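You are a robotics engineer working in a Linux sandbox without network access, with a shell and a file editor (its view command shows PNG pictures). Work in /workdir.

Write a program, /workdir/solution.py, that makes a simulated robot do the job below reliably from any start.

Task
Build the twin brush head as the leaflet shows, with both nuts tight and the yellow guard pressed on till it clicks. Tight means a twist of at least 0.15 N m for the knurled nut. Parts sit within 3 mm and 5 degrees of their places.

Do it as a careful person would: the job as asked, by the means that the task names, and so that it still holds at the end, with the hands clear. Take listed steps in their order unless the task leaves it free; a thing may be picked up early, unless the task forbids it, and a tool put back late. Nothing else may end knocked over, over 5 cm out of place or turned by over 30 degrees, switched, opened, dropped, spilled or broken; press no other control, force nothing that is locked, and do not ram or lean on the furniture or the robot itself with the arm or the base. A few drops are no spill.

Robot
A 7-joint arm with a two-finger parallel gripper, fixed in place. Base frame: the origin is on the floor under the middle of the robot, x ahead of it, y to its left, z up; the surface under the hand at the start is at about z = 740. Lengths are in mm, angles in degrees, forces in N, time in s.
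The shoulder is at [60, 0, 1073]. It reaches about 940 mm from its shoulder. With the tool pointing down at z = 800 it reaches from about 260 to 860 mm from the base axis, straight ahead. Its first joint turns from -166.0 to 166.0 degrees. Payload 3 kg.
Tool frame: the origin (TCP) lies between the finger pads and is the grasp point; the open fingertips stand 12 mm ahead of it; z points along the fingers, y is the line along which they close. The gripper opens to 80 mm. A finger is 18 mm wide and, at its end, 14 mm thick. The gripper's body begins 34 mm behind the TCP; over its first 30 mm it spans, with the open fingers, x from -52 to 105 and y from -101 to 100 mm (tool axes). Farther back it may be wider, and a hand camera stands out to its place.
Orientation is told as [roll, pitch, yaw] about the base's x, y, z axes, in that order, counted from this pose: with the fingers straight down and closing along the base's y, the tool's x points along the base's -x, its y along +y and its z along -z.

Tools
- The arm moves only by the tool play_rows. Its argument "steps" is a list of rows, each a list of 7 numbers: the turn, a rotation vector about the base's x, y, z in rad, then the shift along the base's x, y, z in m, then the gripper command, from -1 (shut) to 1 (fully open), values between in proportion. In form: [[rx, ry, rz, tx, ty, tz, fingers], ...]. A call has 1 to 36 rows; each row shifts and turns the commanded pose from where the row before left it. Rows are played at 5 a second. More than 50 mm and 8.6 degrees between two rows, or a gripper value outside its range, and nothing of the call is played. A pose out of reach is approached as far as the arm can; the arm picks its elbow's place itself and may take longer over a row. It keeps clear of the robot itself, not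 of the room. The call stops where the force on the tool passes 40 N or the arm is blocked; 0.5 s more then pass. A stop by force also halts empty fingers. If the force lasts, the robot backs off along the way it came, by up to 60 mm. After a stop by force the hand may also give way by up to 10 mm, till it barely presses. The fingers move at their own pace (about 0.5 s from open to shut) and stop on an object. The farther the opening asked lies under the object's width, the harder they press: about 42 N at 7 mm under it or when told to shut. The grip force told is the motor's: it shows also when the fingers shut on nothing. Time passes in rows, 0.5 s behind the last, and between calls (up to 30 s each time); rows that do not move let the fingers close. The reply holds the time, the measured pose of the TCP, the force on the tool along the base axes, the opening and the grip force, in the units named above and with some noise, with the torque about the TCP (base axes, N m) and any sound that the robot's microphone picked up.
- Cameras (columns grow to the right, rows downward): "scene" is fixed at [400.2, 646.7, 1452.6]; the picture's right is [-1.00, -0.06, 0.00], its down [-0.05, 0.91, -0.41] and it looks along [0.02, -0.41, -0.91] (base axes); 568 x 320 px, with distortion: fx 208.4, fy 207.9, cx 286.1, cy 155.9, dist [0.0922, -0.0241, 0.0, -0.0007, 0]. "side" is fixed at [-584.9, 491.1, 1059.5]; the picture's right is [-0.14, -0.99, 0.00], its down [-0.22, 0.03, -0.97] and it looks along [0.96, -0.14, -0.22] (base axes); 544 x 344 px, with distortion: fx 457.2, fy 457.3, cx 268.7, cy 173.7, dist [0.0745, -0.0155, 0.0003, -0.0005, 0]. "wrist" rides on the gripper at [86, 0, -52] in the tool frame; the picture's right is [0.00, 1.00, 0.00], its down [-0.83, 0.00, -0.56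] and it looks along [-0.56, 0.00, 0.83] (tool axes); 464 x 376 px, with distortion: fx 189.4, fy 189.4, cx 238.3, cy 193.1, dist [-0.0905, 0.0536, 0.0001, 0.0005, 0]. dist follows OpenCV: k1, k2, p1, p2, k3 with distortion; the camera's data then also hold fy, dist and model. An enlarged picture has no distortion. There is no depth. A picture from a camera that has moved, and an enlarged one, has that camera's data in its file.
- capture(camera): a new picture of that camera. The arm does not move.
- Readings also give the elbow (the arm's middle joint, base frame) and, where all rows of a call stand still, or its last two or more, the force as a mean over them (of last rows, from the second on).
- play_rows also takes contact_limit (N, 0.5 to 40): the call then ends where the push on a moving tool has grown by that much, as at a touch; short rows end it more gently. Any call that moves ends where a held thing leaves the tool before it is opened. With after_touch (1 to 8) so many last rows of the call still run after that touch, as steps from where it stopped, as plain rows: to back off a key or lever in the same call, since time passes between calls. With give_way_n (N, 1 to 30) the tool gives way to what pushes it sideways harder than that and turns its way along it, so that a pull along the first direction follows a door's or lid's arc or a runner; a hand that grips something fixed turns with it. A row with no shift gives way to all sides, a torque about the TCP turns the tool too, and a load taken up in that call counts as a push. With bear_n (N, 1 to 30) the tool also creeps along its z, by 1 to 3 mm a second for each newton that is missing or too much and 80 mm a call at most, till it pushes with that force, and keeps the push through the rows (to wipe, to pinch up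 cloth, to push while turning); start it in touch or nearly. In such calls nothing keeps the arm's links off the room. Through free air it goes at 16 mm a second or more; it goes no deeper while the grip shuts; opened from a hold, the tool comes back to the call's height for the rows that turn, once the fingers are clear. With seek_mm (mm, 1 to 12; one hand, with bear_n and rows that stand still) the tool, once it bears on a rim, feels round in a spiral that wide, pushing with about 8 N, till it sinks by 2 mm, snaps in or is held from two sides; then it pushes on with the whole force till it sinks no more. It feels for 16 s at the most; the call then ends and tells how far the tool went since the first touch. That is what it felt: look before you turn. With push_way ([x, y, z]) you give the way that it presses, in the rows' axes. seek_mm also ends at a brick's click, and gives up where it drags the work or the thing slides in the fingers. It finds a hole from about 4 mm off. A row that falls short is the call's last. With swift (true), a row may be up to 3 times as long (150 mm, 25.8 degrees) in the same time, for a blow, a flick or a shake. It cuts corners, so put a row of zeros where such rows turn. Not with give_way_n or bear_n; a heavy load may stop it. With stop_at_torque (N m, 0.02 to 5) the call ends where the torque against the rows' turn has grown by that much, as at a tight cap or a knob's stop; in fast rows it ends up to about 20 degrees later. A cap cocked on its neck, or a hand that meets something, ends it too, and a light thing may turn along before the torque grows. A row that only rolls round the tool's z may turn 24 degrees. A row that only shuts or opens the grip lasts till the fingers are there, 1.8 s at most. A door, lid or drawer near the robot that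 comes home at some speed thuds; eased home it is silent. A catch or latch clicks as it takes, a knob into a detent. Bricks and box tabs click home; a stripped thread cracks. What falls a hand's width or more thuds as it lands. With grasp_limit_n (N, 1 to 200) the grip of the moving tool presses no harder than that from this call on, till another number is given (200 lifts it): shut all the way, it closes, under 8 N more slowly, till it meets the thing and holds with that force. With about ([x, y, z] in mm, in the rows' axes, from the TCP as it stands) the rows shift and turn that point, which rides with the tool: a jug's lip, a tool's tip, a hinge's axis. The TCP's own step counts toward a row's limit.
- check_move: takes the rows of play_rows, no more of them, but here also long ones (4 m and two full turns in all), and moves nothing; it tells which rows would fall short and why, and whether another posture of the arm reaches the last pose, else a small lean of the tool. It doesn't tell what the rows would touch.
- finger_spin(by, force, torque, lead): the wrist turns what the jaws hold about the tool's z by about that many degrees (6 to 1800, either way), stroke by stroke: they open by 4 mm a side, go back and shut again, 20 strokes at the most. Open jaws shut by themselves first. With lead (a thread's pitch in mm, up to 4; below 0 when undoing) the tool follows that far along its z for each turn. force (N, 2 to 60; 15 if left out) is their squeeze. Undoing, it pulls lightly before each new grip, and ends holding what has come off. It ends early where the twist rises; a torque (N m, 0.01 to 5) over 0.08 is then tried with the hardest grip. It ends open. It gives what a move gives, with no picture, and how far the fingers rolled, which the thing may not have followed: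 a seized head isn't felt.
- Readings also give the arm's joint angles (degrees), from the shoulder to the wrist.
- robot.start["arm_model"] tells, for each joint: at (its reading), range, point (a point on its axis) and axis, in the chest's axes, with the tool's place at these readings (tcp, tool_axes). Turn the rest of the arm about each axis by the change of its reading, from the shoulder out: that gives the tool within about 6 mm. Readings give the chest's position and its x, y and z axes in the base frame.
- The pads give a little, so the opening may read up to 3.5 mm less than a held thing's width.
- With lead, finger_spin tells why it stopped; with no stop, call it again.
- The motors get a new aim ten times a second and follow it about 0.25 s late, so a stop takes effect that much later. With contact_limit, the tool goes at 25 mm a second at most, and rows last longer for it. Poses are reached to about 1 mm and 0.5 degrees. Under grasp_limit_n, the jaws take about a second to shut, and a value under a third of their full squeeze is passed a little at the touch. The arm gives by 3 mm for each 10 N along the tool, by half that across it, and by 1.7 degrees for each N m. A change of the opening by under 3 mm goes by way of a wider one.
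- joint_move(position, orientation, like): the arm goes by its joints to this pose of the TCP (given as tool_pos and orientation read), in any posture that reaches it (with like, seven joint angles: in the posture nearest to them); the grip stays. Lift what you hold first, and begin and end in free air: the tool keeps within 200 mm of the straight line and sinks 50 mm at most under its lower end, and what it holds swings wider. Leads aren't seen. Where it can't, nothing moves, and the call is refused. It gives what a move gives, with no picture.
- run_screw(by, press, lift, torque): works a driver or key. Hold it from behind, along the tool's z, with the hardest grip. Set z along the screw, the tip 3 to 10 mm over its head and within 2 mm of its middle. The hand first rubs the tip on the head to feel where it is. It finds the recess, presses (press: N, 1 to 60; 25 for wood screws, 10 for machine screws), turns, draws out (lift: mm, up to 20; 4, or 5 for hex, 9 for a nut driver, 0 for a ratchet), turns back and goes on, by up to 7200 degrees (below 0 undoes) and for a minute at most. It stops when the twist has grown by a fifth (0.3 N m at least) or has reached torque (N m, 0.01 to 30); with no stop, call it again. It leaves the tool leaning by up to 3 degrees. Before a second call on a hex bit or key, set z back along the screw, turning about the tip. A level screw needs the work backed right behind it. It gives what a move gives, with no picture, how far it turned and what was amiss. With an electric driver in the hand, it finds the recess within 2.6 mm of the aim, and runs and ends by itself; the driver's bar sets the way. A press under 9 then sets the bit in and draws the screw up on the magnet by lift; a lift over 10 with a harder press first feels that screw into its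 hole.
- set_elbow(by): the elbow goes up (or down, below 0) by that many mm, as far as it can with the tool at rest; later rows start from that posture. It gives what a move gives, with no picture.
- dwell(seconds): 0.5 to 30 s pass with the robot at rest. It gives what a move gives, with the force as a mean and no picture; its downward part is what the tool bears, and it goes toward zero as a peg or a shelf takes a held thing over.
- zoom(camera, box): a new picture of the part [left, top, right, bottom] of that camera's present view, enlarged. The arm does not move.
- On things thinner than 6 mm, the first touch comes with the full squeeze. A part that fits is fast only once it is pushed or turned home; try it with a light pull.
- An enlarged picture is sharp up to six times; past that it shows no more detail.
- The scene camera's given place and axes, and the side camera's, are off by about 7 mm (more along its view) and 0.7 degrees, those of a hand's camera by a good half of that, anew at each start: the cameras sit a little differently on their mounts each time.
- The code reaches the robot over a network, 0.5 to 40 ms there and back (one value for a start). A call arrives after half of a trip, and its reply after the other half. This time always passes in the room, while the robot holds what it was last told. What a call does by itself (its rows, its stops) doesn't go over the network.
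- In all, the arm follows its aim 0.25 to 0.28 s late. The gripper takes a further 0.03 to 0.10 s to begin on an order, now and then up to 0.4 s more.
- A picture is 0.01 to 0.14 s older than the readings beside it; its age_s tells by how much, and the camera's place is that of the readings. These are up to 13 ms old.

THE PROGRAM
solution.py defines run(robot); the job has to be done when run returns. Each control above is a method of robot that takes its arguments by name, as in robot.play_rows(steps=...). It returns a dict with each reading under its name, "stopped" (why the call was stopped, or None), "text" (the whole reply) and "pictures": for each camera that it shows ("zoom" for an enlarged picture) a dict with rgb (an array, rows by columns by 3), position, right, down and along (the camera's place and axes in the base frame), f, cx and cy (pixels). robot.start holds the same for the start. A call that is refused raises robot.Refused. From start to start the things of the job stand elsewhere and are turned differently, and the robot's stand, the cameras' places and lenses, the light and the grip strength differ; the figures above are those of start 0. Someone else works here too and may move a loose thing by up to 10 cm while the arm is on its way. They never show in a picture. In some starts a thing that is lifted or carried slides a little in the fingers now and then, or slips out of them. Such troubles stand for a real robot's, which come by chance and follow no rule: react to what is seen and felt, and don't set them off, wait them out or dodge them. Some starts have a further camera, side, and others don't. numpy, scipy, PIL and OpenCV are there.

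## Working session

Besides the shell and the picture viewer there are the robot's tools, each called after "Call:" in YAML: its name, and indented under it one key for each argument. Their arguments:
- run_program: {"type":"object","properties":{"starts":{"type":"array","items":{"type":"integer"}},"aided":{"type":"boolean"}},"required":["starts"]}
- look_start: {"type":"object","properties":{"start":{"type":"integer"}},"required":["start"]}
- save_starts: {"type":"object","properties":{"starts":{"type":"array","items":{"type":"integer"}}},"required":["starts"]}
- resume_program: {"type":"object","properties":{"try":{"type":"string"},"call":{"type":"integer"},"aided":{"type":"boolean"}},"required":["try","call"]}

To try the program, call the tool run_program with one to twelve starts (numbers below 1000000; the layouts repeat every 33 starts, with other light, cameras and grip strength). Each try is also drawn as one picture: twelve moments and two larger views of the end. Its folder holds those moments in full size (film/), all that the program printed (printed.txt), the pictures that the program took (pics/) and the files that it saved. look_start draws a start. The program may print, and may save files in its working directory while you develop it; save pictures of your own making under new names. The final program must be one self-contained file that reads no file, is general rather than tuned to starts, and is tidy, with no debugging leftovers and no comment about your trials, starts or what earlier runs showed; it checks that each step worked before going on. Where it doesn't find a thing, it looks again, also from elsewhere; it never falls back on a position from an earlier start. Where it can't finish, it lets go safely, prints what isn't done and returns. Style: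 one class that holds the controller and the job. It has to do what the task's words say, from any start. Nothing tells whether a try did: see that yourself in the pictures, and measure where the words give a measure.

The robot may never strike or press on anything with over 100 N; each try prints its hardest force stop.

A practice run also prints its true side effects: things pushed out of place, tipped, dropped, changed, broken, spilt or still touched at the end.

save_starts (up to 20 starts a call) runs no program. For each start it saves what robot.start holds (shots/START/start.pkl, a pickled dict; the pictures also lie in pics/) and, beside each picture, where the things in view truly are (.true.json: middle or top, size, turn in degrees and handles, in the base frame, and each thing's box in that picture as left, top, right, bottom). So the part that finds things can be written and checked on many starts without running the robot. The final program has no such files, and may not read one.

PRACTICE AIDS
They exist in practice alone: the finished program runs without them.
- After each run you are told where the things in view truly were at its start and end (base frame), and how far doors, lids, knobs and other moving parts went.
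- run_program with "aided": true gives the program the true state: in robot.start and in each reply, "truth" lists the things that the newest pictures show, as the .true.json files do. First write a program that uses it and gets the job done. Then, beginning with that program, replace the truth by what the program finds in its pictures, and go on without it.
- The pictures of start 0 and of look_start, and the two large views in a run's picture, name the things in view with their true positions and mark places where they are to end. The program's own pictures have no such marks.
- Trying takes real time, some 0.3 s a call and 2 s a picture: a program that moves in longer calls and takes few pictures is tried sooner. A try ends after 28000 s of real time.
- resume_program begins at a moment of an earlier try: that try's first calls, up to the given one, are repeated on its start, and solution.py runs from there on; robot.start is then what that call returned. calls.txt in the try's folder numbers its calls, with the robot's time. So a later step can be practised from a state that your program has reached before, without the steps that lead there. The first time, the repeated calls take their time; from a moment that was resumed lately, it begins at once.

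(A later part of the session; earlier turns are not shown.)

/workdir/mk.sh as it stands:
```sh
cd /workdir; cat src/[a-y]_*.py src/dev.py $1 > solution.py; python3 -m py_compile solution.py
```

View /workdir/tmp/filmends.png

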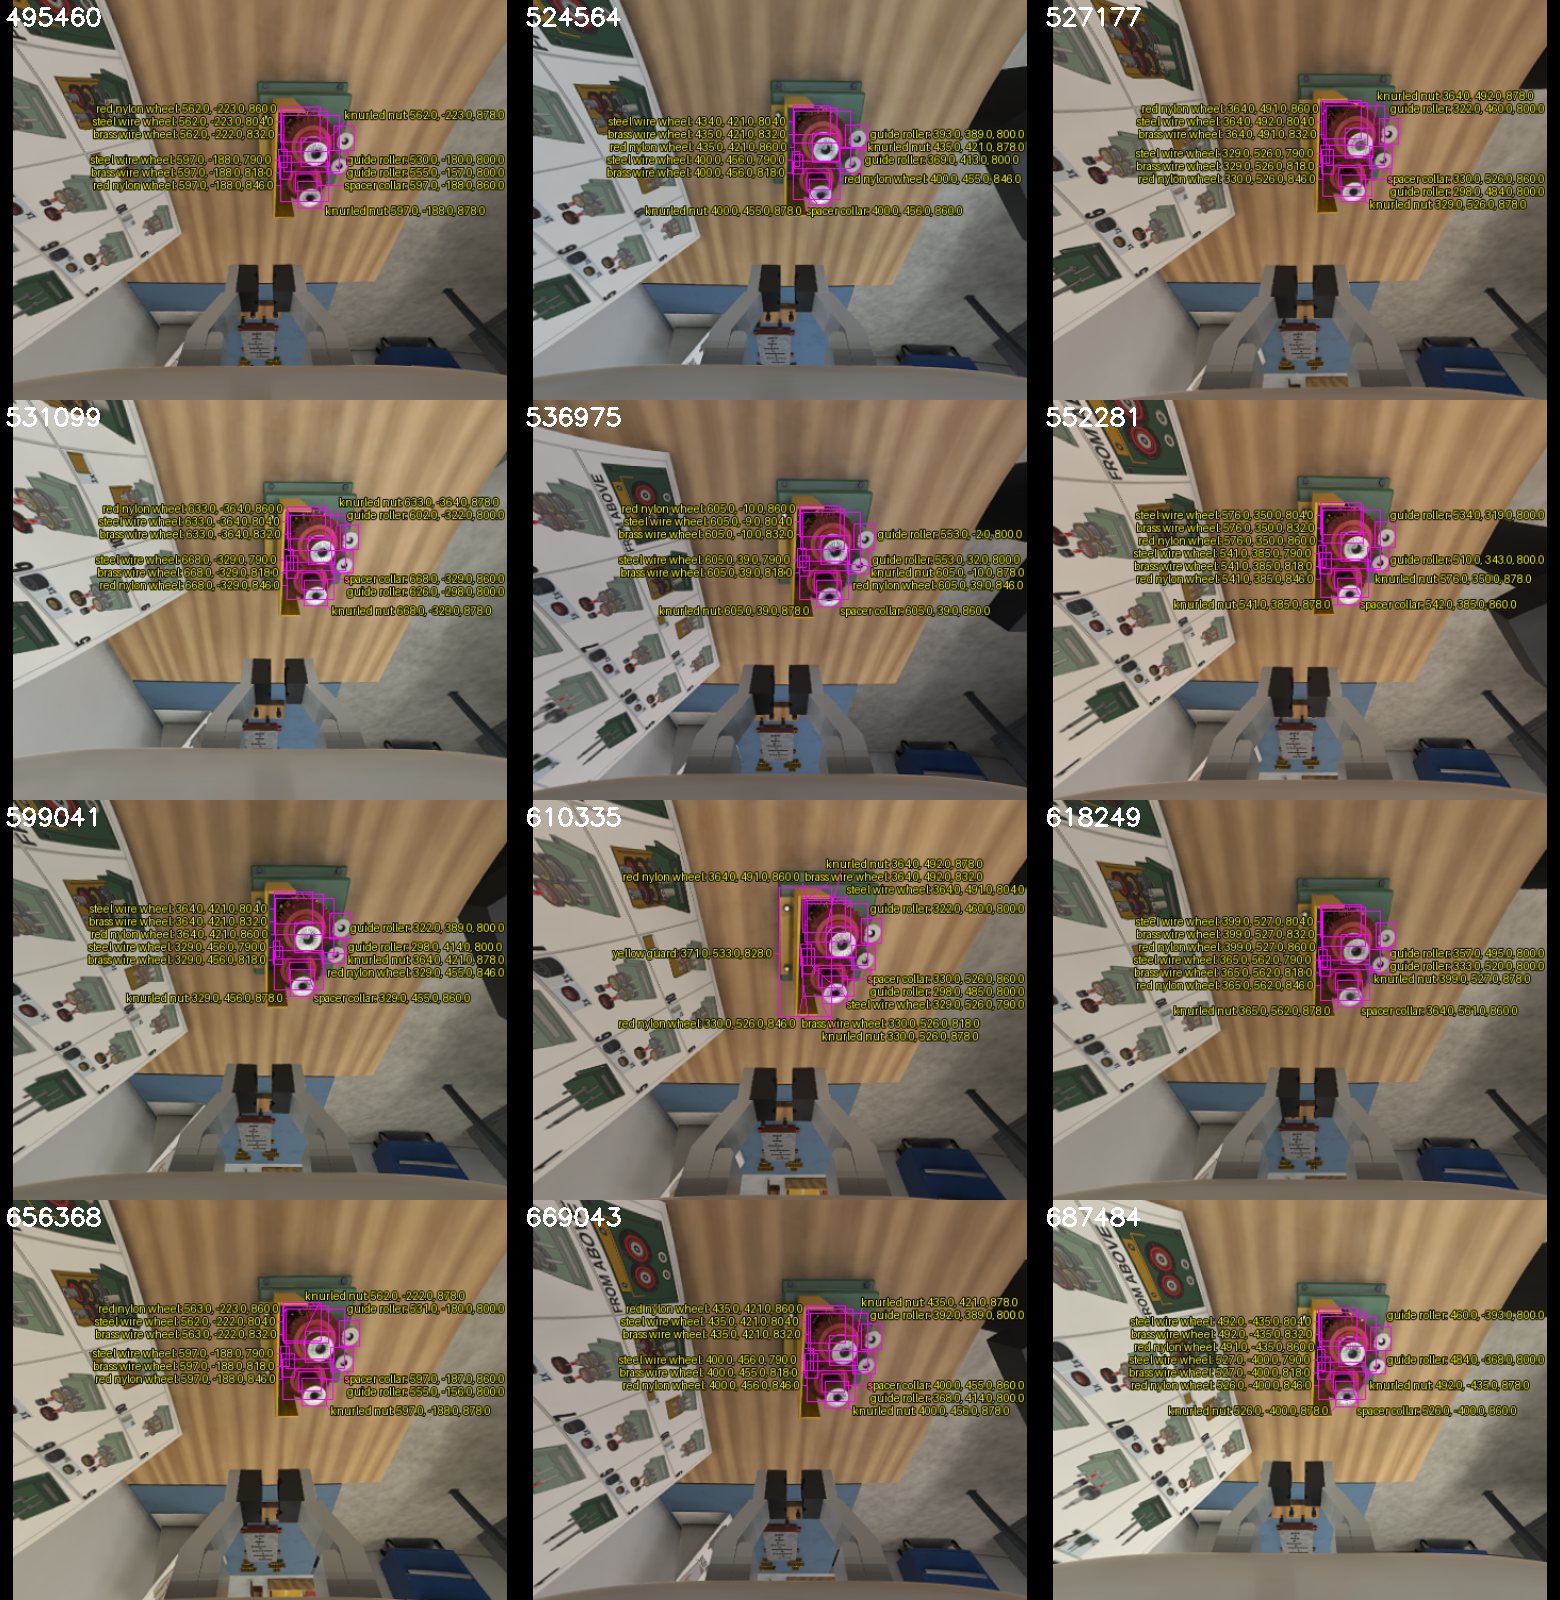

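View /workdir/runs/040_start618249/film.png

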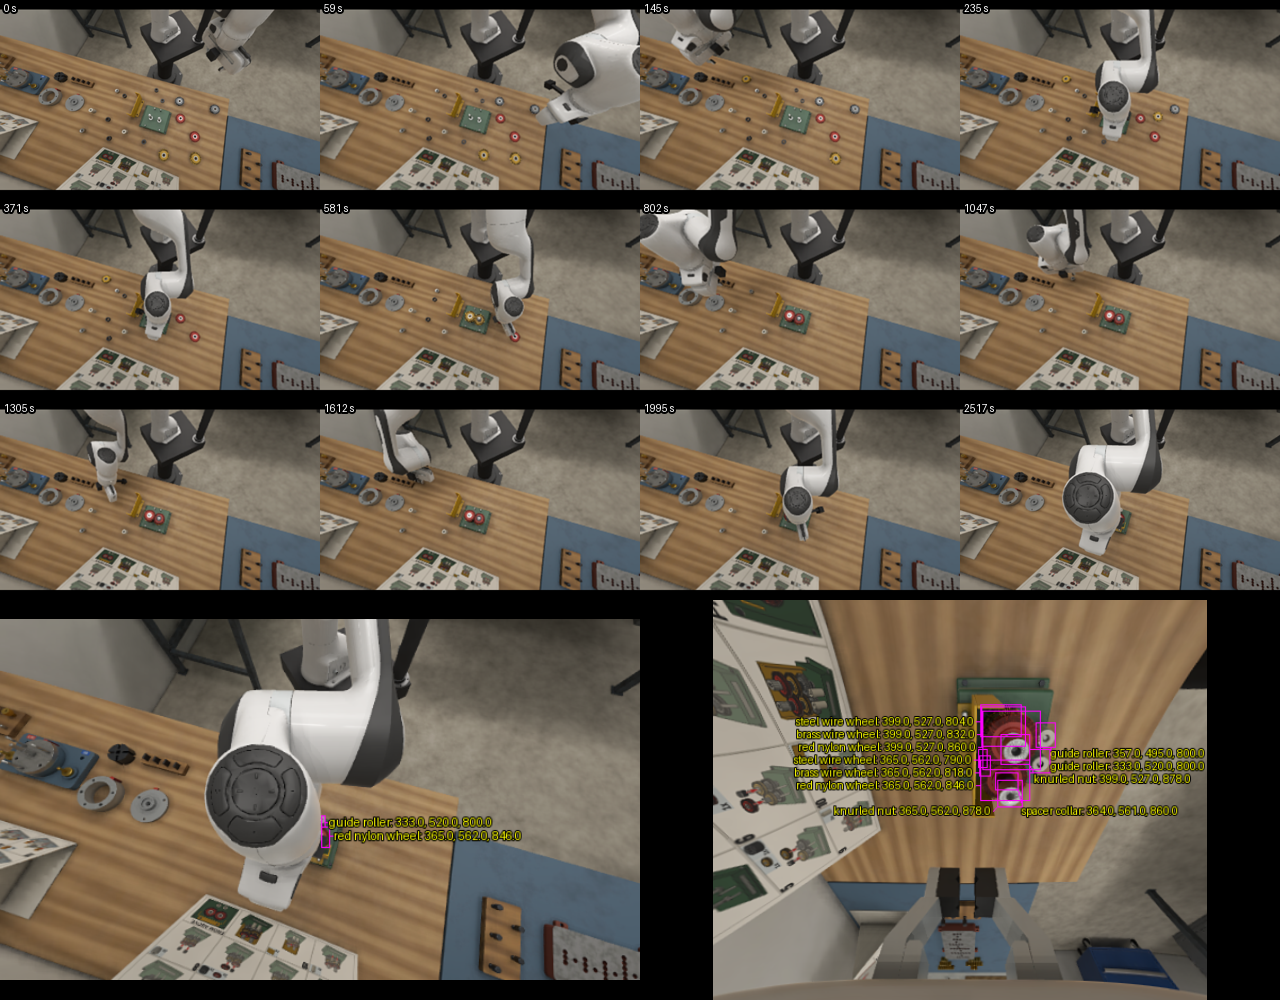

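```bash
cd /workdir && cat tmp/full.py; bash mk.sh tmp/full.py; cat src/g_stray.py; du -sh runs tmp; df -h . | tail -1
```

```text
def run(robot):
    b=Dev(robot)
    try: b.build()
    finally: b.save()

    # ------------------------------------------------------------------ parts that lie anyhow

    def paint(self, view, kind):
        """Where a view may show a part of a kind, from whichever side."""
        red, yellow = self.red(view), self.yellow(view)
        if kind in ("guard", "brass wheel", "red wheel"):
            return red if kind == "red wheel" else yellow
        deck = self.green(view) * self.ramp(view.light, -1.3, -1.0)
        plain = np.maximum(1 - np.max([self.bare(view), deck, red, yellow], 0), self.grey(view) * (1 - deck))
        dark, light = {"steel wheel": (-9, -8), "collar": (0.15, -0.25), "nut": (-1.2, -0.7), "roller": (-0.6, -0.3)}[kind]
        return plain * self.ramp(view.light, dark, light)

    def rims(self, kind):
        """Points, tangents and the two surface normals along the edges of a round part that is seen from +x."""
        profile = np.array(PARTS[kind].profile) - [0, PARTS[kind].height / 2]
        spokes, up = self.ring(1, count=16), np.array([0.0, 0.0, 1.0])
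        slopes = self.unit(np.diff(profile, axis=0))
        normals = [rise * spokes - run * up for run, rise in slopes[[0, *range(len(slopes)), -1]]]
        rims = [(r * spokes + z * up, np.cross(up, spokes), np.stack(normals[k:k + 2], 1))
                for k, (r, z) in enumerate(profile)]
        for (r, low), (other, high) in zip(profile, profile[1:]):
            if r == other:
                line = self.filled((0, r, low + 1), (0, r, high - 1), 3)
                count = 2 * len(line)
                rims.append((np.vstack([line, line * [1, -1, 1]]), np.tile(up, (count, 1)),
                             np.tile([1.0, 0, 0], (count, 2, 1))))
        if kind == "nut":
            front = self.heading(np.linspace(-40, 40, 7))
            rims += [(12 * front + z * up, np.tile(up, (7, 1)), np.stack([front, front], 1)) for z in (-2, 3, 8)]
        return [np.concatenate(column) for column in zip(*rims)]

    def guard_rims(self):
        """Points and tangents along the edges of the guard, from its middle."""
        x, y = FLANGE_HALF
        paths = [[(side * PLATE_HALF, *yz)
                  for yz in ((PLATE_Y, 0), (WING_Y, 0), (WING_Y, PLATE_Z), (PLATE_Y, PLATE_Z), (PLATE_Y, 0))]
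                 for side in (-1, 1)]
        paths += [[(-PLATE_HALF, PLATE_Y, z), (PLATE_HALF, PLATE_Y, z)] for z in (0, PLATE_Z)]
        paths += [[(-x, -y, z), (-x, y, z), (x, y, z), (x, -y, z)] for z in (0, FLANGE_Z)]
        lines = [np.linspace(a, b, int(np.linalg.norm(np.subtract(a, b)) / 12) + 3)[1:-1]
                 for path in paths for a, b in zip(path, path[1:])]
        tangents = [np.tile(self.unit(line[-1] - line[0]), (len(line), 1)) for line in lines]
        return np.vstack(lines) - self.middle_of("guard"), np.vstack(tangents)

    def judge(self, view, kind, blur):
        """A function that tells how well poses (middles, axes) of a part agree with a view blurred by some mm."""
        blur *= view.focal[0] / (view.place[2] - self.bench_z)
        paint = cv2.GaussianBlur(self.paint(view, kind).astype(np.float32), (0, 0), blur)
        slopes = np.gradient(cv2.GaussianBlur(np.log(view.rgb + 8), (0, 0), blur) * blur, axis=(1, 0))

        def spread(middles, axes, points):
            return middles[:, None] + points @ axes.transpose(0, 2, 1)

        def painted(*pose):
            return np.nan_to_num(self.sample(view, paint, spread(*pose))).mean(1)

        def outlined(middles, axes, points, tangents):
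            edge = spread(middles, axes, points)
            along = self.unit(self.project(view, spread(middles, axes, points + tangents / 2)) - self.project(view, edge))
            right, down = (np.nan_to_num(self.sample(view, slope, edge)) for slope in slopes)
            crossing = (np.linalg.norm(right * along[..., 1:] - down * along[..., :1], axis=2)
                        - np.linalg.norm(right * along[..., :1] + down * along[..., 1:], axis=2))
            return np.tanh(np.maximum(crossing, 0) / 0.07)

        if kind == "guard":
            walls, rims = 0.95 * (self.guard_points() - self.middle_of(kind)), self.guard_rims()
            return lambda *pose: 0.5 * painted(*pose, walls) + 0.6 * outlined(*pose, *rims).mean(1)
        radius, half = PARTS[kind].width / 2, PARTS[kind].height / 2
        inside = np.vstack([self.ring(r, z, count=10) for r in (0.6 * radius, radius - 2) for z in (2 - half, 0, half - 2)])
        outside = np.vstack([self.ring(radius + 2, count=20)] + [self.filled((0, y, -half), (0, y, half))
                                                                 for y in (-radius - 2, radius + 2)])
        outside[:20, 2] = -(half + 2) * np.sign(outside[:20, 0])
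        face = np.vstack([self.ring(share * radius, half, count=10) for share in (0.55, 0.75)])
        points, tangents, normals = self.rims(kind)

        def agreement(middles, axes):
            up, ray = axes[..., 2], self.unit(view.place - middles)
            side = self.unit(np.cross(up, ray))
            axes = np.stack([np.cross(side, up), side, up], 2)
            sight = np.einsum("nij,ni->nj", axes, ray)
            shown = np.einsum("mkj,nj->nmk", normals, sight).max(2) > 0.1
            edges = np.sum(outlined(middles, axes, points, tangents) * shown, 1) / shown.sum(1)
            facing = axes * np.stack([np.ones(len(up)), np.ones(len(up)), np.sign(sight[:, 2])], 1)[:, None]
            mirrored = self.ramp(np.abs(up[:, 2]), 0.7, 0.9) * (kind == "nut")   # the side of a standing nut shows the bench
            filled = (1 - mirrored) * painted(middles, axes, inside) + mirrored * 0.9 * painted(middles, facing, face)
            return 0.6 * filled - 0.4 * painted(middles, facing, outside) + 0.6 * edges

        return agreement

    @staticmethod
    def middle_of(kind):
        return np.array([0, PLATE_Y, PLATE_Z / 2] if kind == "guard" else [0, 0, PARTS[kind].height / 2])

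    def fit_stray(self, views, kind, voxels, taken):
        """The pose at which a part of a kind agrees best with the views, among voxels and clear of what is 'taken'."""
        size = 40 if kind == "guard" else PARTS[kind].width / 2
        half = PARTS[kind].height / 2
        if kind == "guard":
            probes, corners = 0.9 * (self.guard_points() - self.middle_of(kind)), self.guard_rims()[0]
        else:
            probes = np.vstack([self.ring(size - 3.5, z, count=10) for z in (3.5 - half, half - 3.5)])
            corners = np.vstack([self.ring(r, z - half) for r, z in PARTS[kind].profile[1:-1]])
        judges = {blur: [self.judge(view, kind, blur * (1 + (kind == "guard"))) for view in views]
                  for blur in (2.5, 1.0, 0.4)}

        def best_of(middles, axes, blur, count):
            points = middles[:, None] + probes @ axes.transpose(0, 2, 1)
            clash = np.isfinite(taken.query(points, distance_upper_bound=3)[0])
            lowest, slant = middles[:, 2] + (axes[:, 2] @ corners.T).min(1) - self.bench_z, axes[:, 2, 2] ** 2
            resting = np.exp(-np.minimum(lowest ** 2, (lowest - DECK_Z) ** 2) / 6 - 50 * slant * (1 - slant))
            rays = self.unit(np.array([view.place for view in views])[:, None, None] - middles[:, None])
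            hidden = np.isfinite(taken.query(middles[:, None] + rays * np.arange(size, 130, 8)[:, None],
                                             distance_upper_bound=4)[0]).any(2)
            scores = (np.average([judge(middles, axes) for judge in judges[blur]], 0, 1 - 0.8 * hidden)
                      - clash.mean(1) + np.minimum(lowest + 1, 0) / 20 + 0.06 * resting)
            order = np.argsort(-scores)[:count]
            return middles[order], axes[order], scores[order]

        def refine(middles, axes, stages):
            for blur, step in stages:
                picks = np.arange(240) % len(middles)
                jitter = step * self.chance.normal(size=(2, 240, 3)) * (np.arange(240) >= len(middles))[:, None]
                middles, axes, scores = best_of(middles[picks] + 0.6 * jitter[0],
                                                Rotation.from_rotvec(jitter[1] / size).as_matrix() @ axes[picks], blur, 20)
            return SimpleNamespace(kind=kind, middle=middles[0], axes=axes[0], score=scores[0])

        shown = np.sort(self.seen(views, lambda view: self.paint(view, kind),
                                  voxels.reshape(len(voxels), -1, 3)).filled(0), 0)
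        hull = gaussian_filter(shown[:2].mean(0).reshape(voxels.shape[:3]), size / 12)
        odds = hull.ravel().astype(float) ** 4 * np.isinf(taken.query(voxels.reshape(-1, 3), distance_upper_bound=7)[0])
        if odds.max() < 0.2 ** 4:
            return SimpleNamespace(kind=kind, score=0.0)
        middles = self.chance.choice(voxels.reshape(-1, 3), 1200, p=odds / odds.sum())
        turns = Rotation.random(1200, random_state=self.chance).as_matrix()
        middles[:4] = self.placed(self.kit, [[*xy, z + half] for xy in SPINDLES for z in (HEX_Z, STUD_Z - 4)])
        turns[:200] = np.eye(3)
        fine = [(1.0, step) for step in (2, 1.5, 1)] + [(0.4, step) for step in (1, 0.7, 0.5, 0.3)]
        coarse = [(2.5, size * share) for share in (0.35, 0.3, 0.25, 0.2, 0.15, 0.1)]
        first = refine(*best_of(middles, turns, 2.5, 60)[:2], coarse + fine)
        fits = [first]
        if kind == "guard":
            for resting in ((0, 0), (180, 0), (90, 0), (-102, 0), (0, 90), (0, -90)):
                turns = Rotation.from_euler("xyz", [(*resting, yaw) for yaw in np.arange(0, 360, 0.3)],
                                            degrees=True).as_matrix()
                middles[:, 2] = self.bench_z - (corners @ turns[0, 2]).min()
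                fits.append(refine(*best_of(middles, turns, 2.5, 30)[:2], coarse + fine))
            best = max(fits, key=lambda fit: fit.score)
            fits += [refine(best.middle[None], (best.axes @ self.turn("y", angle))[None], coarse + fine)
                     for angle in (90, 180, 270)]
        elif kind in ("nut", "collar") and first.score > 0.4:
            middles = first.middle + self.chance.normal(size=(1200, 3))
            for chosen in (np.abs(turns[:, 2, 2]) < 0.4, np.abs(turns[:, 2, 2]) > 0.7):
                fits.append(refine(*best_of(middles[chosen], turns[chosen], 1.0, 30)[:2], fine))
                if kind == "nut":
                    fits.append(refine(fits[-1].middle[None], (fits[-1].axes @ self.turn("x", 180))[None], fine))
        return max(fits, key=lambda fit: fit.score)

    def examine(self, spot):
        """Looks at a spot from all round. Gives the missing part that lies there, with its middle and axes, or None."""
        kinds, housing = self.missing(), np.linalg.norm(spot[:2] - self.kit[:2]) < 1
        reach, height = (108, 160) if housing else (40, 160 if self.covered(spot, [], 25) else 60)
        views = self.look_round(spot, reach + (70 if "guard" in kinds else 10 if housing else 25), height)
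        voxels = np.stack([self.grid(spot, reach, 4, z) for z in range(4, height, 4)])
        taken = cKDTree(self.solids())
        stray = max((self.fit_stray(views, kind, voxels, taken) for kind in kinds), key=lambda fit: fit.score)
        if stray.score < {"nut": 0.62, "guard": 0.7, "collar": 0.82}.get(stray.kind, 0.75):
            return None
        if stray.kind not in ("nut", "guard") and stray.axes[2, 2] < 0:
            stray.axes = stray.axes @ self.turn("x", 180)
        return stray
880M	runs
17M	tmp
/dev/vda        252G  2.3G   79G   3% /
```

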